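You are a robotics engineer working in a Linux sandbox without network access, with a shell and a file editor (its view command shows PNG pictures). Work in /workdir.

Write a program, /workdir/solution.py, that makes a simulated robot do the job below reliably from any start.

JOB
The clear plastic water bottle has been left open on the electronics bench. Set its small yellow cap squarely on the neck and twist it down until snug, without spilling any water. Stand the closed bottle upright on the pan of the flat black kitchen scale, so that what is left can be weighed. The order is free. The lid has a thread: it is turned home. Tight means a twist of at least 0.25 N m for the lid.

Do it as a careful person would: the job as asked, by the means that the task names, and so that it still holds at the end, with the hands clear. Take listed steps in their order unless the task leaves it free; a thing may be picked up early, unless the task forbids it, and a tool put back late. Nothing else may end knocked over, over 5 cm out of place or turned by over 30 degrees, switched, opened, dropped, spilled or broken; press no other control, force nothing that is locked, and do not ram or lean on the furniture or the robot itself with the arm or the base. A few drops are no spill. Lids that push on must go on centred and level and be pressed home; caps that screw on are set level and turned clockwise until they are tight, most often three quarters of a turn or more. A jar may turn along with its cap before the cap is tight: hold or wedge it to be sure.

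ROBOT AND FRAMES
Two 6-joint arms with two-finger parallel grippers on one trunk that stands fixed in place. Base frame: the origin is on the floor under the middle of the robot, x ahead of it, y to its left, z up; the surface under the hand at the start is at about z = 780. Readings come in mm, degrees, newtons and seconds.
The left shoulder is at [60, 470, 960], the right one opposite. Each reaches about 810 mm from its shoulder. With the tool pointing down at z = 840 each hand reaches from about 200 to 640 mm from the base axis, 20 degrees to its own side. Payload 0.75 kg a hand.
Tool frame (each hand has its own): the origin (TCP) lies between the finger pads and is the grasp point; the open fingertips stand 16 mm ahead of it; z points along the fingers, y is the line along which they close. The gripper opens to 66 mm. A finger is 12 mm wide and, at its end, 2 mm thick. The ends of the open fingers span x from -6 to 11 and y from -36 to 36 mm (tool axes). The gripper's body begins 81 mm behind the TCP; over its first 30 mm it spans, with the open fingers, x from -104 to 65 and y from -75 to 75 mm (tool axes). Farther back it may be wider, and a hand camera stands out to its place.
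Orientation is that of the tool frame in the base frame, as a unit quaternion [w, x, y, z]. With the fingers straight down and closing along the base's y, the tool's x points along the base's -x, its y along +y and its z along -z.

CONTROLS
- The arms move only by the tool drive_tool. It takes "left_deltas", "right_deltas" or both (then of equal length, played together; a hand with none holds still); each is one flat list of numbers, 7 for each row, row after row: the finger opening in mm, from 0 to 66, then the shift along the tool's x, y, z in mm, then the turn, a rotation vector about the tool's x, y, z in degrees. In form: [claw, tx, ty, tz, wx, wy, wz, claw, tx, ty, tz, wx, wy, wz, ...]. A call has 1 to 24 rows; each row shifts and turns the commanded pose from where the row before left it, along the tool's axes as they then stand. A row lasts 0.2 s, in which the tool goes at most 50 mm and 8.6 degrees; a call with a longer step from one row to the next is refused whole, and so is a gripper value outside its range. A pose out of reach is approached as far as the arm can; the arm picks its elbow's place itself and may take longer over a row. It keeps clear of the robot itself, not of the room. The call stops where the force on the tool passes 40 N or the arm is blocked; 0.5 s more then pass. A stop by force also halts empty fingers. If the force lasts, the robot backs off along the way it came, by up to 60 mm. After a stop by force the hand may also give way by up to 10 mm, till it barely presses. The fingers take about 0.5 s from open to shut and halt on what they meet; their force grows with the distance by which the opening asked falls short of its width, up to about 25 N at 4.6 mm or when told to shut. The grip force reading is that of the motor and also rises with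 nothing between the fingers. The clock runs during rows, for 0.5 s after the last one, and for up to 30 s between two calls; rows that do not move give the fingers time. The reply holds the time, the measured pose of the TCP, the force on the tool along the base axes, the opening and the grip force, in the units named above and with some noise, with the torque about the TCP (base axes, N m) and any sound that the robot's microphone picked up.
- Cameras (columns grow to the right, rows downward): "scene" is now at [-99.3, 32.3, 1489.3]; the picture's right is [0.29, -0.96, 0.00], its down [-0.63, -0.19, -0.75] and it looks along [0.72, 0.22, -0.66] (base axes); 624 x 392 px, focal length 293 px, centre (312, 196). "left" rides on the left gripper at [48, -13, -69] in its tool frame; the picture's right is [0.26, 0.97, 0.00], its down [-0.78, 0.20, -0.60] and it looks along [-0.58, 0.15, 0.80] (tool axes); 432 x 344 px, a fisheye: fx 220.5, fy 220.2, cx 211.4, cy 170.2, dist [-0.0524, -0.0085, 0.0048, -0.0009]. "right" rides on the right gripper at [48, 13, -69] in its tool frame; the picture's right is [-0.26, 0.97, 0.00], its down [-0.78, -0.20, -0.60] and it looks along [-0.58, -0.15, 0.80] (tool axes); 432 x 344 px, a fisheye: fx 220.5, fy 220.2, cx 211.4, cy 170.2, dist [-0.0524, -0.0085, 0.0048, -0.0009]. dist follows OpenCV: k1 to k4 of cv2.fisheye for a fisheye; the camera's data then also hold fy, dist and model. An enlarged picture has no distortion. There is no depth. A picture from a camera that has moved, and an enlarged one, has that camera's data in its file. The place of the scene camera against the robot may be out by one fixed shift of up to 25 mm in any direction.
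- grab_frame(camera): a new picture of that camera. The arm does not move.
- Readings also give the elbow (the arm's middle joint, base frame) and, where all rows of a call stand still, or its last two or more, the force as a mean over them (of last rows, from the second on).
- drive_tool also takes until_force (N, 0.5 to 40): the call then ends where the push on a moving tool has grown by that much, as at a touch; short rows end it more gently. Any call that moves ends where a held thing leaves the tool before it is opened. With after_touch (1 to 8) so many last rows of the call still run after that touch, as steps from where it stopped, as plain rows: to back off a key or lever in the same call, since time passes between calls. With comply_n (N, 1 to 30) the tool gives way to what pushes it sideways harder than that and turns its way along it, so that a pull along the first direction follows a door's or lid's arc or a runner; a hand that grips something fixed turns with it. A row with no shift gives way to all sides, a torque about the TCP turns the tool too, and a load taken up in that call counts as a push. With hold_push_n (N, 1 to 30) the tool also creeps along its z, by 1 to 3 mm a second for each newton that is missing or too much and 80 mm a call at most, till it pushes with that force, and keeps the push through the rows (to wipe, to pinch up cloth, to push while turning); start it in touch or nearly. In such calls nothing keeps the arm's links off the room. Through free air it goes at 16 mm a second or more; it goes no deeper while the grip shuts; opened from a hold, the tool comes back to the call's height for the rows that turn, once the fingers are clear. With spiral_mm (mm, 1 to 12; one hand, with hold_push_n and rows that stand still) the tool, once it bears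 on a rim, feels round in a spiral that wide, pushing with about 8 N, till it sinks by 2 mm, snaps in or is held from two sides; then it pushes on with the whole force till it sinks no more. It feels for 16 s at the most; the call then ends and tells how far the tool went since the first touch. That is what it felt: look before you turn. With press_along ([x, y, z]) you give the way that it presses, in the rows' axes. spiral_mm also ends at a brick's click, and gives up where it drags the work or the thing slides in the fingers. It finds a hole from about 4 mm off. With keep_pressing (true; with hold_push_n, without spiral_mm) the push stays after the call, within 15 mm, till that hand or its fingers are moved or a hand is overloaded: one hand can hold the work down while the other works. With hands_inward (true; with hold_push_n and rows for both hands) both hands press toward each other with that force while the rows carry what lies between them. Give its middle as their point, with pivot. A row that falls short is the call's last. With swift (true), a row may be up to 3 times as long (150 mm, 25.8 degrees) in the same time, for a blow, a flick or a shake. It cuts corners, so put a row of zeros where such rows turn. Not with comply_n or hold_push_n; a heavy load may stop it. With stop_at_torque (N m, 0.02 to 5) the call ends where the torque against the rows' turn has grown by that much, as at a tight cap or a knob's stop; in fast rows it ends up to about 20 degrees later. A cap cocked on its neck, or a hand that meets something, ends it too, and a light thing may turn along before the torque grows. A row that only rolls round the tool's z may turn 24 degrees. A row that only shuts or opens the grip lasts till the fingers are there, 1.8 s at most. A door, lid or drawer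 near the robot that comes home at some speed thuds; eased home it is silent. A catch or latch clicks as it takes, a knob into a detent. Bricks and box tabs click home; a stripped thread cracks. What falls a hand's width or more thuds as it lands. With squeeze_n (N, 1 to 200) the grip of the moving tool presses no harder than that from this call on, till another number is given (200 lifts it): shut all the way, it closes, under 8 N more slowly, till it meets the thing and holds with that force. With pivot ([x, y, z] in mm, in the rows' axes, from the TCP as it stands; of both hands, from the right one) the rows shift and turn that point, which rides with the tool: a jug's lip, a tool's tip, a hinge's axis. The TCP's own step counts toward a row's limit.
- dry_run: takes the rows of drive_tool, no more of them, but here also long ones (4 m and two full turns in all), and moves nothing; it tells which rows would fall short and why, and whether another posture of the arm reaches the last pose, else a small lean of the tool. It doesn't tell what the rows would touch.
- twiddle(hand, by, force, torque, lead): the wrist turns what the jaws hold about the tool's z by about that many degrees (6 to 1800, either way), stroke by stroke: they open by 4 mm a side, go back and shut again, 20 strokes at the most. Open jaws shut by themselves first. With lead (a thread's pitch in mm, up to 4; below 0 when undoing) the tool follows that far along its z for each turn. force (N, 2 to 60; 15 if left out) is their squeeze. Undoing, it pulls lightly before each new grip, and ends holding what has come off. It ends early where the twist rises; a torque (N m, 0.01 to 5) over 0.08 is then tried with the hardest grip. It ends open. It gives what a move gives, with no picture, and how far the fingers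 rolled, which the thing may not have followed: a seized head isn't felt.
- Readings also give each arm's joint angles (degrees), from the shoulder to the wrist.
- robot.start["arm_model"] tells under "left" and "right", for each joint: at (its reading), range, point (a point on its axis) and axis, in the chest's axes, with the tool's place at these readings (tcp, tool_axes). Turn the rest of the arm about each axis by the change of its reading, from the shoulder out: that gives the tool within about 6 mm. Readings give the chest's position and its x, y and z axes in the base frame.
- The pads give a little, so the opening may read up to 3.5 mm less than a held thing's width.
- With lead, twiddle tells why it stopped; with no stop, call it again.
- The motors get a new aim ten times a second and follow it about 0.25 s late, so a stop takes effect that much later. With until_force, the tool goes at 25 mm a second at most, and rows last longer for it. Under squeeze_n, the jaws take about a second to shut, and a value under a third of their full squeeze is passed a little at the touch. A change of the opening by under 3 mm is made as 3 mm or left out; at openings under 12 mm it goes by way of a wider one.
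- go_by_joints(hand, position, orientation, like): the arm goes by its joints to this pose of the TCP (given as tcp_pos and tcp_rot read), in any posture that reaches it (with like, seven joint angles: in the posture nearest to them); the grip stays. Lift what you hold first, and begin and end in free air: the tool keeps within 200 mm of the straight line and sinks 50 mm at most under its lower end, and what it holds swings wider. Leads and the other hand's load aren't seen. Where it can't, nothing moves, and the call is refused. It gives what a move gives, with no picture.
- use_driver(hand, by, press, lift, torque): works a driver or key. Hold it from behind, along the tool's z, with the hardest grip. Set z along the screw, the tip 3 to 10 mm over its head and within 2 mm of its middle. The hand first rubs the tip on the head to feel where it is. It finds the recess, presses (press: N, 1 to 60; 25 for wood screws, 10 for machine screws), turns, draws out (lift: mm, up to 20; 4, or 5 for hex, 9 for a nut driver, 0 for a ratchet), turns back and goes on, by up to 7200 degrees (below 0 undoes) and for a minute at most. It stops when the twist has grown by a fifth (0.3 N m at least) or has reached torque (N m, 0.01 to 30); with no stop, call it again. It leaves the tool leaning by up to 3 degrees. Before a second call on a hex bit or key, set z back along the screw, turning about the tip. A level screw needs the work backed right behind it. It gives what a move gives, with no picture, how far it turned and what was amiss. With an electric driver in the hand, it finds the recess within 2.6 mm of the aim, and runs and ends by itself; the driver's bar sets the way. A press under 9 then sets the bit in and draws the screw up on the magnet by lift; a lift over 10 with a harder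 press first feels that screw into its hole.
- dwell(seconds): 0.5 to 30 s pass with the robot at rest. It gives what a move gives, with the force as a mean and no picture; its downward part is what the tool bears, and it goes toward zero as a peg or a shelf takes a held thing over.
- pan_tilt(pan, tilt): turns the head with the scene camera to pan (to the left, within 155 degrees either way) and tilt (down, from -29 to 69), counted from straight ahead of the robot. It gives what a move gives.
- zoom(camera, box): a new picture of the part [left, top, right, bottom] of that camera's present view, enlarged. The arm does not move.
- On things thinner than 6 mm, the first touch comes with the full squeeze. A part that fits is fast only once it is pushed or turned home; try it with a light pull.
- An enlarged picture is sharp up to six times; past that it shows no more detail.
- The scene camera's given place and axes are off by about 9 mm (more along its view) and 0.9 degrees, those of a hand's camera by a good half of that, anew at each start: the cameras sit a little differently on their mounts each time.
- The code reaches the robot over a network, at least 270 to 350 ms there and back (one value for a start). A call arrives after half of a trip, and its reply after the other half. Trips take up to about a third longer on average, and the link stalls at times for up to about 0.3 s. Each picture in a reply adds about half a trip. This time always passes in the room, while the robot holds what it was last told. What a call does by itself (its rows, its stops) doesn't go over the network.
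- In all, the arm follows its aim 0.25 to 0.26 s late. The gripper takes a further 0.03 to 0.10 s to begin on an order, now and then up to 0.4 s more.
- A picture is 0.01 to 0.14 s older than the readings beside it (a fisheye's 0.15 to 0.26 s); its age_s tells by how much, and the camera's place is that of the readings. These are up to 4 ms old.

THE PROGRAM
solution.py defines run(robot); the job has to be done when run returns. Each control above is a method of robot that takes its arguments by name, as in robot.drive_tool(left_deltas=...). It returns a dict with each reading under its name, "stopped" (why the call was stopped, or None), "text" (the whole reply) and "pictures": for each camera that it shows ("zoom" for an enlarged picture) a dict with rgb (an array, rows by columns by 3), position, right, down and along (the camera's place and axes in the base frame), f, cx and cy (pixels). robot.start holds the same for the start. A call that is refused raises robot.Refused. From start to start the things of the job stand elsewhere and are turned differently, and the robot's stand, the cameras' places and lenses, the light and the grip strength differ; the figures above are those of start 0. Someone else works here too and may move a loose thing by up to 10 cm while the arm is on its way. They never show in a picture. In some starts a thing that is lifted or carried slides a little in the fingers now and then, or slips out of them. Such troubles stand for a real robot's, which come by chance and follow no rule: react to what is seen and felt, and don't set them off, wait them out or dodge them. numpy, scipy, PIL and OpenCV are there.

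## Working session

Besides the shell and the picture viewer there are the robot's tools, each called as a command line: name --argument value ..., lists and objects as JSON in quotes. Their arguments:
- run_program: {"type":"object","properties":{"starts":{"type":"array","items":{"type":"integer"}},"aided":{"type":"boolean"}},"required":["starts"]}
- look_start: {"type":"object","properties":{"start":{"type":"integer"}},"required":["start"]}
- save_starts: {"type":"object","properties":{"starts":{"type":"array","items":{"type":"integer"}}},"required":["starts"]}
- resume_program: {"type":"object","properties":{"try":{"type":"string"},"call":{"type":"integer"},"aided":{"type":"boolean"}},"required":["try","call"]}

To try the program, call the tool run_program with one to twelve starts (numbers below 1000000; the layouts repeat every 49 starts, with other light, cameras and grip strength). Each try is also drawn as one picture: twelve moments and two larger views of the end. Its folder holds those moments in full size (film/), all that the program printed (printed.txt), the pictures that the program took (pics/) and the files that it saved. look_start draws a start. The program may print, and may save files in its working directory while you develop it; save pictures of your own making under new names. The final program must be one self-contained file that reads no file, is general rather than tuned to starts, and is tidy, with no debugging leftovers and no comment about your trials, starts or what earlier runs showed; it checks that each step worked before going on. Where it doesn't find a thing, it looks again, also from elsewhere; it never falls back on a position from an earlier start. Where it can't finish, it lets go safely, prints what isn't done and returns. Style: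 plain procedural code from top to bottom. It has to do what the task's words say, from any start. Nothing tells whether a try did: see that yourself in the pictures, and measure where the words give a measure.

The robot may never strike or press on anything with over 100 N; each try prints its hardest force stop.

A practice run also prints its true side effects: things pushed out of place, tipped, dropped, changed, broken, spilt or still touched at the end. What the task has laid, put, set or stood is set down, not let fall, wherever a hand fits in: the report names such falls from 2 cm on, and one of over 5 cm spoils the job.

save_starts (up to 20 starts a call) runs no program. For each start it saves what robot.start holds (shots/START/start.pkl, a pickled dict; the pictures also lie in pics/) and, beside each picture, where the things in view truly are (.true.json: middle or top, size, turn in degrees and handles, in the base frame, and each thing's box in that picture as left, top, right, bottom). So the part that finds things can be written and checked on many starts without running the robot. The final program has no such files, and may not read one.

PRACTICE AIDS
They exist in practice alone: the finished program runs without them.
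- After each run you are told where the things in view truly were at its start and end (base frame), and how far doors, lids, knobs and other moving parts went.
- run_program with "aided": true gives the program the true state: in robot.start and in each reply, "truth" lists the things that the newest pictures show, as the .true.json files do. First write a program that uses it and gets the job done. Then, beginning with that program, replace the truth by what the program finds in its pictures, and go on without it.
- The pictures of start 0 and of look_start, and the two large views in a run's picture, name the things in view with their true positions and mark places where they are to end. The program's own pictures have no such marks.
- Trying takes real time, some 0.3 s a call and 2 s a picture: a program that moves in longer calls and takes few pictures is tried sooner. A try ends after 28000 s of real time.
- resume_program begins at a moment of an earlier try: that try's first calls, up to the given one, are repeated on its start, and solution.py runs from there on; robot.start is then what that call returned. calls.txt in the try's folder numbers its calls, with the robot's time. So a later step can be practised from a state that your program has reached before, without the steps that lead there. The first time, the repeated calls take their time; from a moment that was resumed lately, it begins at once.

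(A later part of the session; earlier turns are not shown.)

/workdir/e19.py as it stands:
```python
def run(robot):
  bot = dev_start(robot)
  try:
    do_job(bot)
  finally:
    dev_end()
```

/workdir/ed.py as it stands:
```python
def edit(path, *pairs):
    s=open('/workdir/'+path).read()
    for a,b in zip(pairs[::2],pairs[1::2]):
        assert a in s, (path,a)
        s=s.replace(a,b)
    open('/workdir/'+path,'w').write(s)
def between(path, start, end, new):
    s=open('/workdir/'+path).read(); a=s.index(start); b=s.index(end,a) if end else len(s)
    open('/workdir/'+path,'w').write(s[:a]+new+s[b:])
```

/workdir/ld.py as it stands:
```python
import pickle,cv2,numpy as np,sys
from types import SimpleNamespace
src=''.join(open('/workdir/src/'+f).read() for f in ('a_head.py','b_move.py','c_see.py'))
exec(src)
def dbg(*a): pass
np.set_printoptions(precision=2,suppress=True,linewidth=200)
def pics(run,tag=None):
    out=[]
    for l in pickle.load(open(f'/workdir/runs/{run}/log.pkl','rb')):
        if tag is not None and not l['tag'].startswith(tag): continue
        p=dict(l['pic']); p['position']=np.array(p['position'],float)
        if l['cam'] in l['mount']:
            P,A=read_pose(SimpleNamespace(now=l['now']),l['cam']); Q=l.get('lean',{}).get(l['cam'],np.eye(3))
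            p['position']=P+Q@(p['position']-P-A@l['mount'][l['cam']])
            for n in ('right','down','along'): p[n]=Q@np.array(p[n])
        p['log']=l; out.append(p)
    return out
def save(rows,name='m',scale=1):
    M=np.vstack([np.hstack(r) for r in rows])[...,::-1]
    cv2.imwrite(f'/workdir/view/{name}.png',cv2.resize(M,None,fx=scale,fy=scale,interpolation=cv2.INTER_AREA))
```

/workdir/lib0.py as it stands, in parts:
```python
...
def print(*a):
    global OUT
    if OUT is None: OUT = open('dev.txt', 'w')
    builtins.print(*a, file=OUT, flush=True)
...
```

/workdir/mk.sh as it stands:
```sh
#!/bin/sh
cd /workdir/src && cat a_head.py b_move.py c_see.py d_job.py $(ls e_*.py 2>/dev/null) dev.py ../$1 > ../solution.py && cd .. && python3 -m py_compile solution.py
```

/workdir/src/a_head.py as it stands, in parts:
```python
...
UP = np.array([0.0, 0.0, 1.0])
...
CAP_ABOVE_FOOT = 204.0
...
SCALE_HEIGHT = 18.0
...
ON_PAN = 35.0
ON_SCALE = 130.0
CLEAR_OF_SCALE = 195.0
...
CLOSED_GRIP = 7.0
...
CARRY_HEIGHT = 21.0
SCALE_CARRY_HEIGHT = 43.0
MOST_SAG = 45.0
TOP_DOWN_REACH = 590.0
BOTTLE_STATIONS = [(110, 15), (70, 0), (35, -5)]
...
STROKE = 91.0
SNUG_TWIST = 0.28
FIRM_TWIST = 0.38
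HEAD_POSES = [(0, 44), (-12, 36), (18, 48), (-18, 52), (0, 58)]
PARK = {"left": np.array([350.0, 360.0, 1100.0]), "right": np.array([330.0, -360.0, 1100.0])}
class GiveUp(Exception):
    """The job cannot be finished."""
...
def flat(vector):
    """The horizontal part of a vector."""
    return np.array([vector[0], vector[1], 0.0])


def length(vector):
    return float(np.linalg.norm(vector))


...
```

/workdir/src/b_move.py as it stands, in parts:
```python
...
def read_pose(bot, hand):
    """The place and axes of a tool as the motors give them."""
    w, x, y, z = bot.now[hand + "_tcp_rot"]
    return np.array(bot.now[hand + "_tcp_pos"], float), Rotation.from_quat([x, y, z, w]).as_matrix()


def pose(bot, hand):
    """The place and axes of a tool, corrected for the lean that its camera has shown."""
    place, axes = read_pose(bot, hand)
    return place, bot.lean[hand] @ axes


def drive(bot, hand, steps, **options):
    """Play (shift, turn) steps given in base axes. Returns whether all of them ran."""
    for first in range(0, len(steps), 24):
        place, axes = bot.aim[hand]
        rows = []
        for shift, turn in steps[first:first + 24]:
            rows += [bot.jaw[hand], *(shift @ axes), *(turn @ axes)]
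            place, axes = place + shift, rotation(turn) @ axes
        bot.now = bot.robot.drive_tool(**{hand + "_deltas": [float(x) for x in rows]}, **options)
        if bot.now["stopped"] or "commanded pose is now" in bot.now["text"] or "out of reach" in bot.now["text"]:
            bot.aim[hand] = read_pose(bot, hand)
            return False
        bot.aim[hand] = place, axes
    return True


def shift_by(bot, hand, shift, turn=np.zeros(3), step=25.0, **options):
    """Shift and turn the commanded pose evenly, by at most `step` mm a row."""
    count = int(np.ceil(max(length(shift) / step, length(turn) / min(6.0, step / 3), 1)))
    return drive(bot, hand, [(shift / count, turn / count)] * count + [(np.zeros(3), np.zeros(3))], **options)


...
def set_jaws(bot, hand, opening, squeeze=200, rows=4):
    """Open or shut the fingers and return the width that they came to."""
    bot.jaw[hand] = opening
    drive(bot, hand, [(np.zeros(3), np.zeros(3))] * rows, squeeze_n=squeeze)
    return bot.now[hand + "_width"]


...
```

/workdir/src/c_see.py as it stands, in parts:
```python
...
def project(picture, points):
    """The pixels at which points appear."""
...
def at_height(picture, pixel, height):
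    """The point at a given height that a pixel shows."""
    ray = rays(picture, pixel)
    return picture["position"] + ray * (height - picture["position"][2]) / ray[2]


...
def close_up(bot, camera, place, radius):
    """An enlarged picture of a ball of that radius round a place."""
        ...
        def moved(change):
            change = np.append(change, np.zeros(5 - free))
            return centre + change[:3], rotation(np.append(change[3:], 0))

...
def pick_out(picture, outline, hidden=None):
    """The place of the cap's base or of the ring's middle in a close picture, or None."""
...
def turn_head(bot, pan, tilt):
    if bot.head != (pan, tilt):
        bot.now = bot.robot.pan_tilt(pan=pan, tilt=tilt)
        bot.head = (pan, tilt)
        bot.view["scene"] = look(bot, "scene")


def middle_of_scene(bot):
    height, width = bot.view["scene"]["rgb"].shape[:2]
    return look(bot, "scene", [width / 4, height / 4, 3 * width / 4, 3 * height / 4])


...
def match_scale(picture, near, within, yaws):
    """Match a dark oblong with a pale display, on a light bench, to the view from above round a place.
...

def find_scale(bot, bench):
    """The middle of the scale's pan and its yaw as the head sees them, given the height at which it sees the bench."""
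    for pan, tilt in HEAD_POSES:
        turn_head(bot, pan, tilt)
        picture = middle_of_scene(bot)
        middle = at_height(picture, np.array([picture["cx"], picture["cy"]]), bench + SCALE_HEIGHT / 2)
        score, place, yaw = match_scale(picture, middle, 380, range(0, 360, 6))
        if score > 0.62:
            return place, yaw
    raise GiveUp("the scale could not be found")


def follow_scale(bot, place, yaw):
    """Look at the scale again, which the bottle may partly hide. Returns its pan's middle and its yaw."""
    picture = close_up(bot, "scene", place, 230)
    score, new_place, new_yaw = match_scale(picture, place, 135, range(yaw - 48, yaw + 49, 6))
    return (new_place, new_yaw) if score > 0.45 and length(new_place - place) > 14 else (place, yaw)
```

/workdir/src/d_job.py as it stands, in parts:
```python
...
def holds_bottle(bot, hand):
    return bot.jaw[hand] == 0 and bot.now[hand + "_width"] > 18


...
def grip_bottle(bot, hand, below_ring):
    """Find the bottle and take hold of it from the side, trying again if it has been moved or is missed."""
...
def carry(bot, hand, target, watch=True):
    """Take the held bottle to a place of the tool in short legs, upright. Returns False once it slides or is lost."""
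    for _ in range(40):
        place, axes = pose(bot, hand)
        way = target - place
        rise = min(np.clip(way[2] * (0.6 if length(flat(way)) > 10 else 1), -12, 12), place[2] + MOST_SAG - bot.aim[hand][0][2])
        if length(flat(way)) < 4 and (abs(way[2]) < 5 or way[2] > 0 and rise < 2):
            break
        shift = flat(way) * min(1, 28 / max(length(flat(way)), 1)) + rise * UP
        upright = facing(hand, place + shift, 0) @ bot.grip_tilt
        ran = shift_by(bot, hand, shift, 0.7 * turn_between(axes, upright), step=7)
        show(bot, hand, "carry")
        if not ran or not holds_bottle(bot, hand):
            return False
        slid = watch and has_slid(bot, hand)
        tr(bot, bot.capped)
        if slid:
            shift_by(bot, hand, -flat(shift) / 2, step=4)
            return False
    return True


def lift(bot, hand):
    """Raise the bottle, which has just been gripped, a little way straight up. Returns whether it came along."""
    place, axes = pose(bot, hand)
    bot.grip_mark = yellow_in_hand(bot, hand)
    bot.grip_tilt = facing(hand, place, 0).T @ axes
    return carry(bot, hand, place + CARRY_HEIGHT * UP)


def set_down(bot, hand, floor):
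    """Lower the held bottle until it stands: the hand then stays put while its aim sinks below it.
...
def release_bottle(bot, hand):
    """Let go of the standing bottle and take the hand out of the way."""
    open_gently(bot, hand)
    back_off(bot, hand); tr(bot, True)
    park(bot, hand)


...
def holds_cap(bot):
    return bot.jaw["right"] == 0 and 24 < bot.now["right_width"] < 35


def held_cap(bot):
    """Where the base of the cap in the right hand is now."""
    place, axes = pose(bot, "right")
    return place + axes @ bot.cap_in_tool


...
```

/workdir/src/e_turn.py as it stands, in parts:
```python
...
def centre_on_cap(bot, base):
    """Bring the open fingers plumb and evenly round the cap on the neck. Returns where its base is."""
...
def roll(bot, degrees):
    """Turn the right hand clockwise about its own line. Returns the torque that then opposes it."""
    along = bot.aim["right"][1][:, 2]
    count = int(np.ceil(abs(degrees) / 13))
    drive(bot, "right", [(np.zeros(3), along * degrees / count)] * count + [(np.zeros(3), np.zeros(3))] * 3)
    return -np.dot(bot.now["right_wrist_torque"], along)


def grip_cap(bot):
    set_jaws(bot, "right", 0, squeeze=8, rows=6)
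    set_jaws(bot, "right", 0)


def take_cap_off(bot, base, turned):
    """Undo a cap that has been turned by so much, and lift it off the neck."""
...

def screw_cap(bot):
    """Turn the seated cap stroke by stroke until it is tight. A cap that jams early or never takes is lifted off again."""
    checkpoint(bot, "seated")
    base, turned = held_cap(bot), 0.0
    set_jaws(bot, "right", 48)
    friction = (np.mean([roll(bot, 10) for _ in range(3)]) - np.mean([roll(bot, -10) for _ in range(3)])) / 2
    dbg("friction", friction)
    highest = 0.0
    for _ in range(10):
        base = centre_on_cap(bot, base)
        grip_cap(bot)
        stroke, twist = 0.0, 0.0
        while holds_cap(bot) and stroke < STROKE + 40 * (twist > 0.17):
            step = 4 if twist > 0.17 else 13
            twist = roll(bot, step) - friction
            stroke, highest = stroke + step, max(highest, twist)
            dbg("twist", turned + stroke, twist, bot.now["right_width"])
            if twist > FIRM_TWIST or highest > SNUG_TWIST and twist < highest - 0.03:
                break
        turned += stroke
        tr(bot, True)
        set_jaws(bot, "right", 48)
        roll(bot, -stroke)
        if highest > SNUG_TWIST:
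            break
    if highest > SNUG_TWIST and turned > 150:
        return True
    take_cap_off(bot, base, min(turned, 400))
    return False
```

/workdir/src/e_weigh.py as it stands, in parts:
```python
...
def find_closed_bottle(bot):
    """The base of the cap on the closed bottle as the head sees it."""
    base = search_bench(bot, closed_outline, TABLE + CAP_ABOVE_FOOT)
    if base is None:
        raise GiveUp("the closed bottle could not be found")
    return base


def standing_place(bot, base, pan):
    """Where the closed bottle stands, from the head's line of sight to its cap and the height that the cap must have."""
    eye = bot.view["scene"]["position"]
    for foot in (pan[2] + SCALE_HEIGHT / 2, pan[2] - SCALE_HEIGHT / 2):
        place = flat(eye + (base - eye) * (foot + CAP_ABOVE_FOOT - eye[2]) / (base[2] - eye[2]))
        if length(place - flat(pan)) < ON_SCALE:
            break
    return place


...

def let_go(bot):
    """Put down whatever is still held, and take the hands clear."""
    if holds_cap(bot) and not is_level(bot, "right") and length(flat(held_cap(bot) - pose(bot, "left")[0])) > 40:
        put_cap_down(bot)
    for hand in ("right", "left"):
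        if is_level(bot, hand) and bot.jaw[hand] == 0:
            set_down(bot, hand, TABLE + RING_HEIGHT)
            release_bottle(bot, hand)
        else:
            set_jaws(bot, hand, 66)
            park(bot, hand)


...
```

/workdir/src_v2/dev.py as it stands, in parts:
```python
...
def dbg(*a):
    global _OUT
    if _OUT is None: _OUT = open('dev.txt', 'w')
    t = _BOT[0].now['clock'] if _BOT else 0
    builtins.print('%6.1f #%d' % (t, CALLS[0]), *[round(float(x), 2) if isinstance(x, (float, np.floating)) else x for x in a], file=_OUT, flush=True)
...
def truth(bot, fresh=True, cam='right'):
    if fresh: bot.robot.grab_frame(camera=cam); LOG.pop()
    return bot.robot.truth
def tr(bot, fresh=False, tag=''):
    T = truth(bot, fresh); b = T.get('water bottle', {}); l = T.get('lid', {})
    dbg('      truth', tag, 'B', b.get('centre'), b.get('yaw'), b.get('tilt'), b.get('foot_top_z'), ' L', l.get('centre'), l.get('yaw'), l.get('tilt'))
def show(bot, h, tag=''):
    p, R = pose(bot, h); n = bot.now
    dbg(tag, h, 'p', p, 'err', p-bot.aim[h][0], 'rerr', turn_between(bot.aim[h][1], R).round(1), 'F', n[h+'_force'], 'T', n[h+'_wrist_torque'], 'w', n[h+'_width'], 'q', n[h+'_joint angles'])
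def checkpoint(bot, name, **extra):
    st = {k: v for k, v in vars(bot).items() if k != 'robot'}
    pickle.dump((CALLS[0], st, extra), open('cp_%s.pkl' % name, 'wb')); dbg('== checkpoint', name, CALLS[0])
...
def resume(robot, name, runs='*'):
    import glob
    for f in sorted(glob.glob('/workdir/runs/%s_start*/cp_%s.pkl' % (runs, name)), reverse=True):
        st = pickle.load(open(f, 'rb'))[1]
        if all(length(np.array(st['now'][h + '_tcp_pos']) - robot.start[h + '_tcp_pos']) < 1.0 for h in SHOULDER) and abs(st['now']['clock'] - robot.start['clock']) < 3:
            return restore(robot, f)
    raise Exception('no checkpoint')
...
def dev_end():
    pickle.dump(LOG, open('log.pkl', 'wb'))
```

```bash
cd /workdir && cat > tw.py <<'E'
import re,glob,sys
def nums(s): return [float(x) for x in re.findall(r'-?\d+\.?\d*',s)]
for r in sys.argv[1:]:
  for d in sorted(glob.glob(f'runs/{r}_start*'),key=lambda x:int(x.split('start')[1])):
    L=open(d+'/dev.txt').read().split('\n')
    try: i=[k for k,l in enumerate(L) if 'checkpoint seated' in l][-1]; j=[k for k,l in enumerate(L) if 'checkpoint tight' in l][0]
    except IndexError: continue
    T=[l for l in L[i-3:] if 'truth' in l and 'None' not in l]; Tt=[l for l in L[i-3:j] if 'truth' in l and 'None' not in l]
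    y=lambda l:(nums(l.split(' B ')[1])[3],nums(l.split(' L ')[1])[3],nums(l.split(' L ')[1])[2])
    a,b,c=y(T[0]),y(Tt[-1]),y(T[-1])
    tw=[nums(l.split('twist')[1]) for l in L[i:j] if ' twist' in l]
    w=[re.search(r' w ([\d.]+)',l)[1] for l in L[:i] if 'gripped left' in l][-1]
    print(d.split('/')[1],'z0',a[2],'net %.0f end %.0f'%(((a[1]-a[0])-(b[1]-b[0]))%360,((a[1]-a[0])-(c[1]-c[0]))%360),'bottle',a[0]-b[0],'hand',tw[-1][0],'peak',max(t[1] for t in tw),'last',tw[-1][1],'leftw',w)
E
python3 tw.py 030 032 034
```

```text
030_start0 z0 993.0 net 257 end 257 bottle 0.0 hand 259.0 peak 0.41 last 0.41 leftw 36.7
030_start3 z0 993.0 net 259 end 259 bottle 0.0 hand 264.0 peak 0.41 last 0.41 leftw 36.4
030_start7 z0 993.0 net 261 end 261 bottle 3.0 hand 268.0 peak 0.41 last 0.41 leftw 35.6
032_start1 z0 993.0 net 261 end 261 bottle 0.0 hand 268.0 peak 0.41 last 0.41 leftw 37.1
032_start2 z0 994.0 net 262 end 262 bottle 0.0 hand 264.0 peak 0.4 last 0.4 leftw 36.9
032_start4 z0 993.0 net 261 end 261 bottle 4.0 hand 268.0 peak 0.43 last 0.43 leftw 36.5
032_start5 z0 993.0 net 354 end 354 bottle 17.0 hand 372.0 peak 0.43 last 0.43 leftw 37.7
032_start6 z0 993.0 net 352 end 352 bottle 4.0 hand 359.0 peak 0.42 last 0.42 leftw 36.0
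032_start8 z0 993.0 net 260 end 259 bottle -2.0 hand 264.0 peak 0.44 last 0.44 leftw 36.3
032_start9 z0 993.0 net 259 end 259 bottle -1.0 hand 264.0 peak 0.45 last 0.45 leftw 36.4
032_start10 z0 993.0 net 257 end 335 bottle 0.0 hand 264.0 peak 0.38 last 0.38 leftw 36.1
032_start11 z0 994.0 net 258 end 258 bottle 0.0 hand 264.0 peak 0.42 last 0.42 leftw 35.6
032_start24 z0 993.0 net 260 end 259 bottle 0.0 hand 264.0 peak 0.4 last 0.4 leftw 36.0
032_start25 z0 993.0 net 259 end 258 bottle -1.0 hand 263.0 peak 0.39 last 0.39 leftw 34.4
032_start37 z0 993.0 net 261 end 260 bottle 2.0 hand 268.0 peak 0.43 last 0.43 leftw 33.8
034_start9 z0 993.0 net 261 end 261 bottle 0.0 hand 268.0 peak 0.44 last 0.44 leftw 35.6
034_start10 z0 993.0 net 259 end 258 bottle -1.0 hand 260.0 peak 0.4 last 0.4 leftw 36.5
034_start11 z0 993.0 net 263 end 263 bottle 0.0 hand 268.0 peak 0.42 last 0.42 leftw 36.6
034_start12 z0 993.0 net 262 end 262 bottle -1.0 hand 268.0 peak 0.45 last 0.45 leftw 36.8
034_start13 z0 993.0 net 60 end 60 bottle 0.0 hand 442.0 peak 0.38 last 0.38 leftw 37.1
034_start14 z0 993.0 net 257 end 257 bottle -1.0 hand 264.0 peak 0.35 last 0.25 leftw 36.3
034_start15 z0 994.0 net 261 end 260 bottle 0.0 hand 264.0 peak 0.4 last 0.4 leftw 35.1
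034_start16 z0 993.0 net 85 end 85 bottle -1.0 hand 450.0 peak 0.42 last 0.42 leftw 37.0
034_start17 z0 993.0 net 264 end 264 bottle 6.0 hand 276.0 peak 0.43 last 0.43 leftw 35.2
034_start18 z0 993.0 net 258 end 258 bottle 6.0 hand 272.0 peak 0.39 last 0.39 leftw 35.2
034_start19 z0 993.0 net 259 end 259 bottle 1.0 hand 264.0 peak 0.42 last 0.42 leftw 36.7
034_start20 z0 993.0 net 258 end 259 bottle 5.0 hand 268.0 peak 0.28 last 0.21 leftw 35.7
```

```bash
cd /workdir && grep -n "#16[0-6] \|#21[0-9] " runs/034_start18/dev.txt | grep -v "truth\|band\|seen" | sed 's/ F \[.*\] w/ w/' | cut -c1-260 | head -14; grep checkpoint runs/034_start20/dev.txt; python3 - <<'E'
import pickle,glob
s=pickle.load(open(glob.glob('/workdir/shots/*/start.pkl')[0],'rb'))
for j in s['arm_model']['left'] if isinstance(s['arm_model']['left'],list) else s['arm_model']['left'].items(): print(str(j)[:700])
E
```

```text
172: 217.1 #160 lower left p [ 359.2   29.8 1004.4] err [ 1.67 -1.69 21.08] rerr [-2.2 -1.6  0.1] w 21.8 q [55.9, 18.9, 0.0, 124.2, 0.2, -58.8, -0.3]
174: 217.1 #162    >> drive_tool ["left hand out of reach, approached as far as the arm can: row 1 (row 1: the arm can't take that pose from this posture; short by 0.0 mm and 4.0 degrees)"]
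175: 226.4 #166 station 70 left p [318.1  89.  988.6] err [ -2.1    1.12 -39.12] rerr [0.8 0.4 0. ] w 65.8 q [55.9, 9.0, 0.0, 139.9, 0.2, -58.5, -0.1]
229: 291.9 #213 station 70 left p [313.8 -66.  987.3] err [ -3.83   1.65 -54.31] rerr [ 1.5  0.6 -0.2] w 66.0 q [64.6, 25.9, 0.0, 110.0, -0.2, -45.6, -0.1]
233: 295.1 #216 station 35 left p [329.7 -98.7 982.9] err [ -3.23   2.3  -31.65] rerr [-0.7 -0.3 -0.4] w 66.0 q [64.5, 31.6, 0.0, 100.7, -0.4, -42.4, 0.4]
  35.6 #25 == checkpoint held 25
 253.4 #225 == checkpoint ready 225
 305.7 #264 == checkpoint seated 264
 413.2 #334 == checkpoint tight 334
 437.7 #348 == checkpoint free 348
 511.0 #420 == checkpoint hover 420
('at', [61.08, 26.67, 0.0, 39.74, 0.15, 114.31, 60.97])
('range', [[-175.0, 175.0], [-104.0, 70.0], [0.0, 0.0], [2.0, 178.0], [-175.0, 175.0], [-105.0, 126.0], [-175.0, 175.0]])
('point', [[60.0, 470.0, -48.1], [60.0, 470.0, 0.0], [60.0, 470.0, 0.0], [150.9, 305.6, 241.4], [239.5, 145.1, 321.4], [283.8, 64.9, 361.4], [283.0, 66.0, 256.7]])
('axis', [[0.0, 0.0, -1.0], [0.8753, 0.4836, 0.0], [0.0, 0.0, 0.0], [0.8753, 0.4836, 0.0], [-0.4432, 0.8021, -0.4002], [0.8758, 0.4827, -0.0024], [0.0082, -0.0099, 0.9999]])
('slides', [False, False, False, False, False, False, False])
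('tcp', [282.3, 66.9, 161.7])
('tool_axes', [[-1.0, 0.0022, 0.0074], [0.0022, 0.9999, 0.0098], [-0.0074, 0.0098, -0.9999]])
```

```bash
cd /workdir && python3 - <<'E'
exec(open('ed.py').read())
edit('src/b_move.py','''        if bot.now["stopped"] or "commanded pose is now" in bot.now["text"] or "out of reach" in bot.now["text"]:
            bot.aim[hand] = read_pose(bot, hand)
            return False
''','''        reply = bot.now["text"]
        if bot.now["stopped"] or "commanded pose is now" in reply or "out of reach" in reply:
            read_place, read_axes = read_pose(bot, hand)
            bot.aim[hand] = (place if "short by 0.0 mm" in reply else read_place), read_axes
            return False
''')
E
cat > e22.py <<'E'
def run(robot):
  bot, ex = resume(robot, 'seated', '034')
  try:
    base = held_cap(bot)
    set_jaws(bot, "right", 48)
    friction = 0.03
    def stroke(n, step):
        centre_on_cap(bot, base); grip_cap(bot); tw = []
        for _ in range(n): tw.append(round(roll(bot, step) - friction, 2))
        print("stroke", step, tw); tr(bot, True); print(bot.robot.truth['water bottle']['yaw'], bot.robot.truth['lid']['yaw'], bot.robot.truth['water bottle']['tilt'], bot.robot.truth['water bottle']['centre'])
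        set_jaws(bot, "right", 48); roll(bot, -n * step)
    stroke(2, 45); stroke(2, 45); stroke(1, 65); stroke(10, 4)
    for press in (15, 15):
        show(bot, "left", "before"); shift_by(bot, "left", -press * UP, step=4); show(bot, "left", "pressed")
        print("pressed", pose(bot, "left")[0], bot.now["left_width"], bot.now["left_force"])
        stroke(8, 4)
  finally:
    dev_end()
E
./mk.sh e22.py
```

```text
(no output)
```

resume_program --try "034_start20" --call 264 --aided true

```text
start 20: the program ran to its end; ended at 496 s after 127 calls; force stops 0; side effects: bottle is still touched; picture: runs/035_start20/film.png
truly, at the start (base frame, mm): water bottle middle [378.0, -62.0, 886.0], turned -61.0 degrees; kitchen scale pan top [675.0, -140.0, 798.0], turned -90.0 degrees
truly, at the end (base frame, mm): water bottle middle [335.0, -135.0, 887.0], turned -87.0 degrees; lid middle [335.0, -136.0, 990.0], turned -12.0 degrees; kitchen scale tare button middle [571.0, -195.0, 799.0], slid to -0.0 (shut 0.0, open 2.0); kitchen scale middle [657.0, -140.0, 789.0], turned -90.0 degrees; radio transmitter middle [649.0, 140.0, 800.0], turned -90.0 degrees
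truly, parts that move: pitch stick turns from 0 (shut) to 24 (open) degrees: -0 at the start, -0 to -0 on the way, -0 at the end; kitchen scale tare button slides from 0 (shut) to 2 (open) mm: -0 at the start, -0 to -0 on the way, -0 at the end; radio power key slides from 0 (shut) to 2 (open) mm: -0 at the start, -0 to -0 on the way, -0 at the end
stroke 45 [np.float64(0.05), np.float64(0.06)]
-67.0 -171.0 0 [336.0, -134.0, 887.0]
stroke 45 [np.float64(0.06), np.float64(0.07)]
-67.0 99.0 0 [336.0, -134.0, 887.0]
stroke 65 [np.float64(0.04)]
-68.0 34.0 1 [335.0, -134.0, 887.0]
stroke 4 [np.float64(0.09), np.float64(0.19), np.float64(0.28), np.float64(0.37), np.float64(0.33), np.float64(0.2), np.float64(0.18), np.float64(0.35), np.float64(0.37), np.float64(0.47)]
-84.0 -3.0 0 [334.0, -134.0, 887.0]
pressed [ 344.5 -131.9  968.8] 33.1 [-1.5, 2.6, 10.9]
stroke 4 [np.float64(0.51), np.float64(0.48), np.float64(0.56), np.float64(0.67), np.float64(0.74), np.float64(0.63), np.float64(0.47), np.float64(0.51)]
-86.0 -11.0 1 [335.0, -134.0, 887.0]
pressed [ 343.8 -132.2  969. ] 33.1 [-5.0, 7.0, 16.9]
stroke 4 [np.float64(0.67), np.float64(0.67), np.float64(0.61), np.float64(0.69), np.float64(0.77), np.float64(0.8), np.float64(0.77), np.float64(0.66)]
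-87.0 -12.0 0 [335.0, -135.0, 887.0]
```

```bash
cd /workdir && python3 dv.py 035_start20 | grep "before\|pressed" | cut -c1-150; python3 - <<'E'
exec(open('ed.py').read())
edit('src/a_head.py',"SNUG_TWIST = 0.28\nFIRM_TWIST = 0.38\n","HOLD_DOWN = 15.0\nSNUG_TWIST = 0.3\nFIRM_TWIST = 0.45\n","SCALE_CARRY_HEIGHT = 43.0\n","SCALE_CARRY_HEIGHT = 43.0\nSETTLING = 4.0\n")
edit('src/d_job.py',"(0.6 if length","(0.45 if length")
between('src/e_turn.py','def screw_cap',None,'''def screw_cap(bot):
    """Turn the seated cap stroke by stroke until it is tight, while the left hand holds the bottle down on the bench.

    Returns whether it ran down its thread to that; a cap that jams early or never takes is lifted off again.
    """
    checkpoint(bot, "seated")
    base = held_cap(bot)
    set_jaws(bot, "right", 48)
    shift_by(bot, "left", -HOLD_DOWN * UP, step=4)
    friction = (np.mean([roll(bot, 10) for _ in range(3)]) - np.mean([roll(bot, -10) for _ in range(3)])) / 2
    dbg("friction", friction)
    turned, snug_at, done = 0.0, [], False
    while not done and turned < 900:
        base = centre_on_cap(bot, base)
        grip_cap(bot)
        if not holds_cap(bot):
            raise GiveUp("the cap on the neck could not be gripped")
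        stroke, twist = 0.0, 0.0
        while not done and stroke < STROKE + 40 * (twist > 0.17):
            step = 4 if twist > 0.17 else 13
            stroke, twist = stroke + step, roll(bot, step) - friction
            dbg("twist", turned + stroke, twist, bot.now["right_width"])
            if twist > SNUG_TWIST:
                snug_at.append(turned + stroke)
            done = twist > FIRM_TWIST or len(snug_at) > 10
        turned += stroke
        tr(bot, True)
        set_jaws(bot, "right", 48)
        roll(bot, -stroke)
    tight = done and snug_at[0] > 150
    if not tight:
        take_cap_off(bot, base, min(turned, 450))
    shift_by(bot, "left", HOLD_DOWN * UP, step=4)
    return tight


''')
between('src/e_weigh.py','def standing_place','def let_go','''def sighted(bot, base, foot):
    """Where the closed bottle is, from the head's line of sight to its cap and the height of its foot."""
    eye = bot.view["scene"]["position"]
    return flat(eye + (base - eye) * (foot + CAP_ABOVE_FOOT - eye[2]) / (base[2] - eye[2]))


def hand_offset(bot, offset, foot):
    """Look at the bottle in the right hand, to renew the offset from what the head sees to that hand's readings."""
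    hand = pose(bot, "right")[0]
    seen = pick_out(close_up(bot, "scene", flat(hand - offset) + (foot + CAP_ABOVE_FOOT) * UP, 50), closed_outline)
    dbg("OFFSET", offset, None if seen is None else flat(hand) - sighted(bot, seen, foot))
    return offset if seen is None else flat(hand) - sighted(bot, seen, foot)


def carry_to_pan(bot, scale, base):
    """Carry the gripped bottle to the pan and set it down there, or on the bench if it slides early on the way."""
    start = pose(bot, "right")[0]
    raised = SCALE_HEIGHT * (length(sighted(bot, base, scale.bench + SCALE_HEIGHT) - scale.pan) < ON_SCALE)
    floor = start[2] - raised
    offset = hand_offset(bot, flat(start) - sighted(bot, base, scale.bench + raised), scale.bench + raised)
    steady = lift(bot, "right")
    if steady and length(flat(scale.pan + offset - start)) < CLEAR_OF_SCALE + 60:
        steady = carry(bot, "right", flat(start) + (floor + SCALE_CARRY_HEIGHT) * UP)
    if not steady:
        return set_down(bot, "right", start[2])
    for _ in range(5):
        way = length(flat(scale.pan + offset - pose(bot, "right")[0]))
        if not holds_bottle(bot, "right") or way < (9 if steady else 20):
            break
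        if not steady and way > CLEAR_OF_SCALE:
            return set_down(bot, "right", floor)
        height = floor + SCALE_CARRY_HEIGHT + (0 if steady else 10)
        steady = carry(bot, "right", scale.pan + offset + height * UP, watch=steady) and steady
        follow_scale(bot, scale)
        if steady:
            offset = hand_offset(bot, offset, scale.bench + pose(bot, "right")[0][2] - floor - SETTLING)
    checkpoint(bot, "hover")
    set_down(bot, "right", floor + SCALE_HEIGHT)


def weigh_bottle(bot):
    """Stand the closed bottle on the pan with the right hand, and check from the head that it is there."""
    base = find_closed_bottle(bot)
    scale = find_scale(bot, base[2] - CAP_ABOVE_FOOT)
    for _ in range(10):
        grip_bottle(bot, "right", CLOSED_GRIP)
        carry_to_pan(bot, scale, base); tr(bot, True)
        release_bottle(bot, "right")
        base = find_closed_bottle(bot)
        follow_scale(bot, scale)
        dbg("CHECK", base, scale.pan, "off", sighted(bot, base, scale.bench + SCALE_HEIGHT) - scale.pan); tr(bot)
        if length(sighted(bot, base, scale.bench + SCALE_HEIGHT) - scale.pan) < ON_PAN:
            return
    raise GiveUp("the bottle could not be stood on the pan")


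''')
between('src/c_see.py','def find_scale',None,'''def find_scale(bot, bench):
    """The middle of the scale's pan and its yaw as the head sees them, given the height at which it sees the bench."""
    for pan, tilt in HEAD_POSES:
        turn_head(bot, pan, tilt)
        picture = middle_of_scene(bot)
        middle = at_height(picture, np.array([picture["cx"], picture["cy"]]), bench + SCALE_HEIGHT / 2)
        score, place, yaw = match_scale(picture, middle, 380, range(0, 360, 6))
        if score > 0.62:
            return SimpleNamespace(pan=flat(place), yaw=yaw, bench=bench)
    raise GiveUp("the scale could not be found")


def follow_scale(bot, scale):
    """Look at the scale again, which the bottle may partly hide, and note if it has been moved."""
    near = scale.pan + (scale.bench + SCALE_HEIGHT / 2) * UP
    score, place, yaw = match_scale(close_up(bot, "scene", near, 230), near, 135, range(scale.yaw - 48, scale.yaw + 49, 6))
    if score > 0.45 and length(place - near) > 14:
        scale.pan, scale.yaw = flat(place), yaw


''')
E
grep -h " scale " runs/034_*/dev.txt | awk '{print $4}' | sort -n | tr '\n' ' '
```

```text
#345 before left p [344.6 -131.9 968.7] err [-0.9 0.4 -7.8] rerr [0.6 0.2 -0.1] w 33.1
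#346 pressed left p [344.5 -131.9 968.8] err [-1.0 0.4 7.2] rerr [-0.4 -0.4 -0.1] w 33.1
#365 before left p [344.1 -132.3 969.] err [-1.4 0.0 7.4] rerr [-0.7 -0.7 -0.2] w 33.1
#366 pressed left p [343.8 -132.2 969.] err [-1.7 0.1 22.4] rerr [-1.8 -1.6 -0.2] w 33.1
0.64 0.65 0.66 0.66 0.66 0.66 0.66 0.67 0.67 0.68 0.68 0.68 0.68 0.69 0.69 0.69 0.69 0.69 0.69 0.69 0.69 0.69 0.7 0.71 0.76 0.77 0.77 0.78 0.79 0.8 0.8 0.8 0.81 0.81 0.82 0.82 
```

```bash
cd /workdir && python3 - <<'E'
exec(open('ed.py').read())
edit('src/e_weigh.py','close_up(bot, "scene", flat(hand - offset) + (foot + CAP_ABOVE_FOOT) * UP, 50)','close_up(bot, "scene", flat(hand) + (foot + CAP_ABOVE_FOOT) * UP, 85)')
E
./mk.sh e19.py
cat > t10.py <<'E'
exec(open('ld.py').read())
import glob
# true and best false score of the scale over the logged search pictures
for d in sorted(glob.glob('runs/03[34]_start*')):
    run=d.split('/')[1]
    P=[p for p in pics(run) if p['log']['cam']=='scene' and p['log']['box']==[156,98,468,294]]
    p=P[0]; T={x['name']:x for x in p['log']['truth']}
    if 'kitchen scale pan' not in T: continue
    pan=np.array(T['kitchen scale pan'].get('top') or T['kitchen scale pan']['centre'],float); pan[2]=789
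    mid=at_height(p,np.array([p['cx'],p['cy']]),789)
    s,pl,y=match_scale(p,mid,380,range(0,360,12))
    q=dict(p); q['rgb']=p['rgb'].copy(); poly=project(p,pl+np.array([[-150,-105,0],[-150,105,0],[115,105,0],[115,-105,0]])).astype(np.int32)
    cv2.fillConvexPoly(q['rgb'],poly,[int(v) for v in np.percentile(p['rgb'].reshape(-1,3),70,axis=0)])
    s2,pl2,y2=match_scale(q,mid,380,range(0,360,12))
    print(run[4:],'%.2f'%s,(pl-pan)[:2].round(),y,'| false %.2f'%s2,pl2[:2].round(),end='\n')
E
python3 t10.py
```

```text
start49 0.82 [ 22. -17.] 0 | false 0.36 [607. 377.]
start50 0.74 [15. -5.] 0 | false 0.35 [592. 380.]
start61 0.83 [-5. -5.] 0 | false 0.37 [619. 342.]
start62 0.76 [ 27. -20.] 0 | false 0.35 [607. 371.]
start63 0.75 [25. -6.] 0 | false 0.35 [ 382. -353.]
start64 0.79 [20. -4.] 0 | false 0.36 [596. 343.]
start65 0.76 [10. -2.] 0 | false 0.36 [601. 348.]
start66 0.81 [ 8. 13.] 0 | false 0.36 [ 386. -370.]
start67 0.77 [17. -8.] 0 | false 0.37 [ 375. -378.]
start68 0.77 [ 23. -14.] 0 | false 0.37 [ 368. -356.]
start69 0.77 [12.  1.] 0 | false 0.34 [890.  89.]
start70 0.83 [ 16. -36.] 0 | false 0.36 [888.  47.]
start10 0.80 [13. 12.] 0 | false 0.36 [ 364. -377.]
start11 0.79 [25. -9.] 0 | false 0.36 [927.  71.]
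start12 0.81 [ 18. -17.] 0 | false 0.37 [654. 330.]
start13 0.81 [  8. -12.] 0 | false 0.34 [588. 367.]
start14 0.82 [-2. -2.] 0 | false 0.36 [880. 131.]
start15 0.83 [-3. -1.] 0 | false 0.38 [873.  38.]
start16 0.74 [ 25. -24.] 0 | false 0.37 [616. 329.]
start17 0.81 [ -3. -15.] 0 | false 0.36 [ 373. -386.]
start18 0.78 [ 17. -25.] 0 | false 0.37 [605. 375.]
start19 0.82 [12. 16.] 0 | false 0.38 [ 367. -334.]
start20 0.71 [32. 41.] 0 | false 0.43 [ 401. -360.]
start9 0.77 [43. -5.] 0 | false 0.36 [617. 380.]
```

```bash
cd /workdir && sed -i 's/if score > 0.62:/if score > 0.56:/' src/c_see.py && cat > t6.py <<'E'
import pickle,glob,numpy as np,sys,re
for d in sorted(sum([glob.glob(f'runs/{r}_start*') for r in sys.argv[1:]],[]),key=lambda x:int(x.split('start')[1])):
    L=pickle.load(open(d+'/log.pkl','rb')); first={}; ev={}
    txt=open(d+'/dev.txt').read()
    g=lambda h:int((re.findall(r'#(\d+) gripped '+h,txt) or [10**6])[0])
    for l in L:
        for t in l['truth'] or []:
            c=t.get('centre') or t.get('top') or t.get('middle'); n=t['name']
            if c is None or n=='cotton swab': continue
            if n=='water bottle' and l['call']>g('left') or n=='lid' and l['call']>g('right'): continue
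            first.setdefault(n,np.array(c))
            if np.linalg.norm(np.array(c)-first[n])>12: ev.setdefault(n,(l['call'],first[n].tolist(),c))
    if ev: print(d,ev)
E
python3 t6.py 030 032 034; grep -h "seen" runs/034_*/dev.txt | python3 -c "
import sys,re,numpy as np
for l in sys.stdin:
    v=re.findall(r'\[(.*?)\]',l); d=np.array(v[1].split(),float)
    if np.hypot(*d[:2])>42: print(l.strip())"
```

```text
14.5 #11 seen [469.97 -12.34 989.66] [  1.81 -44.32  12.66]
14.6 #13 seen [483.05  68.66 994.39] [-33.95 -25.55  17.39]
15.6 #13 seen [401.12  10.44 981.24] [-24.57 -43.36   4.24]
428.8 #307 seen [ 398.55 -152.42  991.74] [ 38.95 -38.37   1.24]
380.3 #270 seen [322.63 -95.02 979.39] [-35.53  49.53 -11.11]
363.8 #264 seen [332.27 -98.25 991.36] [-39.64  26.81   0.86]
```

```bash
cd /workdir; ls; ls src; cat mk.sh; cat e19.py; wc -l src/*
```

```text
__pycache__
an1.py
an10.py
an2.py
an3.py
an4.py
an5.py
an6.py
an7.py
an8.py
an9.py
cv.py
dv.py
e1.py
e10.py
e11.py
e12.py
e13.py
e14.py
e15.py
e16.py
e17.py
e18.py
e19.py
e2.py
e20.py
e21.py
e22.py
e3.py
e4.py
e5.py
e6.py
e7.py
e8.py
e9.py
ed.py
ev.py
kin.py
ld.py
lib0.py
lk.py
lk2.py
mk.sh
mont.py
pics
plot.py
runs
sc1.py
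shots
solution.py
src
src_v1
src_v2
start0
t1.py
t10.py
t2.py
t3.py
t4.py
t5.py
t6.py
t7.py
t8.py
t9.py
tw.py
view
vis0.py
wv.py
a_head.py
b_move.py
c_see.py
d_job.py
dev.py
e_seat.py
e_turn.py
e_weigh.py
#!/bin/sh
cd /workdir/src && cat a_head.py b_move.py c_see.py d_job.py $(ls e_*.py 2>/dev/null) dev.py ../$1 > ../solution.py && cd .. && python3 -m py_compile solution.py
def run(robot):
  bot = dev_start(robot)
  try:
    do_job(bot)
  finally:
    dev_end()
  113 src/a_head.py
  104 src/b_move.py
  395 src/c_see.py
  286 src/d_job.py
   55 src/dev.py
  103 src/e_seat.py
   82 src/e_turn.py
  131 src/e_weigh.py
 1269 total
```

```bash
cd /workdir; cat src/a_head.py src/b_move.py
```

```text
"""Screw the yellow cap onto the open water bottle and stand the bottle on the kitchen scale.

The left hand holds the bottle by its shoulder, the right hand screws the cap on from above and then
carries the closed bottle to the scale. Units are mm, degrees, N and N m; places are in the base frame.
"""
from types import SimpleNamespace

import cv2
import numpy as np
from scipy.optimize import least_squares
from scipy.spatial.transform import Rotation

UP = np.array([0.0, 0.0, 1.0])
SHOULDER = {"left": np.array([60.0, 470.0, 960.0]), "right": np.array([60.0, -470.0, 960.0])}
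WRIST_TO_TCP = 200.0
FINGER_X = 2.5
CAP_IN_TOOL = np.array([1.8, 0.0, 17.0])
TABLE = 780.0

CAP_RADIUS = 15.35
CAP_HEIGHT = 13.0
CAP_PROFILE = [(CAP_RADIUS, 0.3), (CAP_RADIUS, 11.3), (14.9, 12.5), (13.8, CAP_HEIGHT)]
RING_RADIUS = 15.25
RING_HEIGHT = 197.0
RIM_ABOVE_RING = 12.2
MOUTH_RADIUS = 11.1
BODY_BELOW_RING = 55.0
BODY_RADIUS = 29.9
CAP_ABOVE_FOOT = 204.0
SCALE_SIZE = (220.0, 170.0)
SCALE_HEIGHT = 18.0
PAN_BEHIND_MIDDLE = 18.0
DISPLAY_BEFORE_MIDDLE = 70.0
ON_PAN = 35.0
ON_SCALE = 130.0
CLEAR_OF_SCALE = 195.0

WORK_SPOT = np.array([340.0, -125.0, TABLE])
SIDE_SPOT = np.array([380.0, 140.0, TABLE])
CAP_SPOT = np.array([485.0, -218.0, TABLE])
LOOK_OUTS = np.array([[390.0, -260.0, 1090.0], [330.0, -130.0, 1110.0]])
NECK_GRIP = 3.0
CLOSED_GRIP = 7.0
SHOULDER_GRIP = 28.0
CARRY_HEIGHT = 21.0
SCALE_CARRY_HEIGHT = 43.0
SETTLING = 4.0
MOST_SAG = 45.0
TOP_DOWN_REACH = 590.0
BOTTLE_STATIONS = [(110, 15), (70, 0), (35, -5)]
NECK_VIEWS = [(0, 0)] * 4 + [(15, 0), (0, 0), (-15, 0), (0, 0), (0, 15), (0, 0), (0, -15), (0, 0), (0, 0)]
SEAT_OFFSETS = [(0, 0), (0, 0), (-0.9, 0), (0.9, 0), (0, -0.9), (0, 0.9), (0, 0),
                (-1.1, -1.1), (1.1, 1.1), (-1.1, 1.1), (1.1, -1.1), (-1.8, 0), (1.8, 0)]
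STROKE = 91.0
HOLD_DOWN = 15.0
SNUG_TWIST = 0.3
FIRM_TWIST = 0.45
HEAD_POSES = [(0, 44), (-12, 36), (18, 48), (-18, 52), (0, 58)]
PARK = {"left": np.array([350.0, 360.0, 1100.0]), "right": np.array([330.0, -360.0, 1100.0])}


class GiveUp(Exception):
    """The job cannot be finished."""


# ---------------------------------------------------------------- geometry

def unit(vector):
    return vector / np.linalg.norm(vector, axis=-1, keepdims=True)


def flat(vector):
    """The horizontal part of a vector."""
    return np.array([vector[0], vector[1], 0.0])


def length(vector):
    return float(np.linalg.norm(vector))


def rotation(degrees):
    return Rotation.from_rotvec(np.radians(degrees)).as_matrix()


def turn_between(first, second):
    """The rotation vector, in base axes, that takes one orientation to the other."""
    return np.degrees(Rotation.from_matrix(second @ first.T).as_rotvec())


def outward(hand, place):
    """The level direction from a hand's shoulder to a place."""
    return unit(flat(place - SHOULDER[hand]))


def facing(hand, place, pitch):
    """Tool axes in line with the arm, with the fingers pitched down by so many degrees."""
    ahead = outward(hand, place)
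    across = np.cross(UP, ahead)
    along = rotation(pitch * across) @ ahead
    return np.column_stack([np.cross(across, along), across, along])


def within_reach(place, distance):
    """A place drawn in toward the right shoulder until it is at most that far from it, at height zero."""
    return flat(place) - max(0, length(flat(place - SHOULDER["right"])) - distance) * outward("right", place)


def circle(centre, axis, radius, count=120):
    first = unit(np.cross(axis, [1.0, 0.0, 0.0]))
    angles = np.linspace(0, 2 * np.pi, count, endpoint=False)[:, None]
    return centre + radius * (np.cos(angles) * first + np.sin(angles) * np.cross(axis, first))


# ---------------------------------------------------------------- motion

def read_pose(bot, hand):
    """The place and axes of a tool as the motors give them."""
    w, x, y, z = bot.now[hand + "_tcp_rot"]
    return np.array(bot.now[hand + "_tcp_pos"], float), Rotation.from_quat([x, y, z, w]).as_matrix()


def pose(bot, hand):
    """The place and axes of a tool, corrected for the lean that its camera has shown."""
    place, axes = read_pose(bot, hand)
    return place, bot.lean[hand] @ axes


def drive(bot, hand, steps, **options):
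    """Play (shift, turn) steps given in base axes. Returns whether all of them ran."""
    for first in range(0, len(steps), 24):
        place, axes = bot.aim[hand]
        rows = []
        for shift, turn in steps[first:first + 24]:
            rows += [bot.jaw[hand], *(shift @ axes), *(turn @ axes)]
            place, axes = place + shift, rotation(turn) @ axes
        bot.now = bot.robot.drive_tool(**{hand + "_deltas": [float(x) for x in rows]}, **options)
        reply = bot.now["text"]
        if bot.now["stopped"] or "commanded pose is now" in reply or "out of reach" in reply:
            read_place, read_axes = read_pose(bot, hand)
            bot.aim[hand] = (place if "short by 0.0 mm" in reply else read_place), read_axes
            return False
        bot.aim[hand] = place, axes
    return True


def shift_by(bot, hand, shift, turn=np.zeros(3), step=25.0, **options):
    """Shift and turn the commanded pose evenly, by at most `step` mm a row."""
    count = int(np.ceil(max(length(shift) / step, length(turn) / min(6.0, step / 3), 1)))
    return drive(bot, hand, [(shift / count, turn / count)] * count + [(np.zeros(3), np.zeros(3))], **options)


def move(bot, hand, place, axes, step=25.0):
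    """Command a pose; joint friction leaves the tool up to about a centimetre from it."""
    aim_place, aim_axes = bot.aim[hand]
    return shift_by(bot, hand, place - aim_place, turn_between(aim_axes, axes), step)


def nudge(bot, hand, shift):
    """Make a small shift with base, elbow and wrist alone, since the shoulder sticks by far the most."""
    place, axes = pose(bot, hand)
    across = np.cross(UP, outward(hand, place))
    hinges = np.array([UP, across, across])
    levers = place - np.array([SHOULDER[hand], bot.now[hand + "_elbow"], place - WRIST_TO_TCP * axes[:, 2]])
    angles = np.linalg.solve(np.cross(hinges, levers).T, shift)
    return shift_by(bot, hand, shift, np.degrees(angles @ hinges), step=4.0)


def reach(bot, hand, place, axes, within=1.0, step=15.0):
    """Bring the measured tool to a pose by repeated corrections. Returns whether it got there."""
    for _ in range(7):
        now_place, now_axes = pose(bot, hand)
        miss = place - now_place
        if length(miss) < within:
            return True
        if length(miss) < 6:
            nudge(bot, hand, 0.8 * miss)
        elif not shift_by(bot, hand, miss, turn_between(now_axes, axes), step):
            return False
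    return length(place - pose(bot, hand)[0]) < within + 2


def is_level(bot, hand):
    """Whether the fingers point ahead rather than down."""
    return pose(bot, hand)[1][2, 2] > -0.5


def park(bot, hand):
    """Rise clear of the bottle and go to the parking place."""
    place, axes = bot.aim[hand]
    if not is_level(bot, hand) and place[2] < 1050:
        move(bot, hand, within_reach(place, 470) + 1075 * UP, axes)
    move(bot, hand, PARK[hand], facing(hand, PARK[hand], 0 if is_level(bot, hand) else 90), step=40)


def park_level(bot, hand):
    """Go to the parking place and swing the fingers level there, with the camera under the hand."""
    park(bot, hand)
    bot.lean[hand] = np.eye(3)
    place = PARK[hand]
    axes = facing(hand, place, 0)
    x, y, z, w = (float(part) for part in Rotation.from_matrix(axes).as_quat())
    bot.now = bot.robot.go_by_joints(hand=hand, position=place.tolist(), orientation=[w, x, y, z],
                                     like=[20, -20, 0, 150, 0, -40, 0])
    bot.aim[hand] = place, axes


def set_jaws(bot, hand, opening, squeeze=200, rows=4):
    """Open or shut the fingers and return the width that they came to."""
    bot.jaw[hand] = opening
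    drive(bot, hand, [(np.zeros(3), np.zeros(3))] * rows, squeeze_n=squeeze)
    return bot.now[hand + "_width"]


def wait(bot, seconds=0.5):
    bot.now = bot.robot.dwell(seconds=seconds)
```

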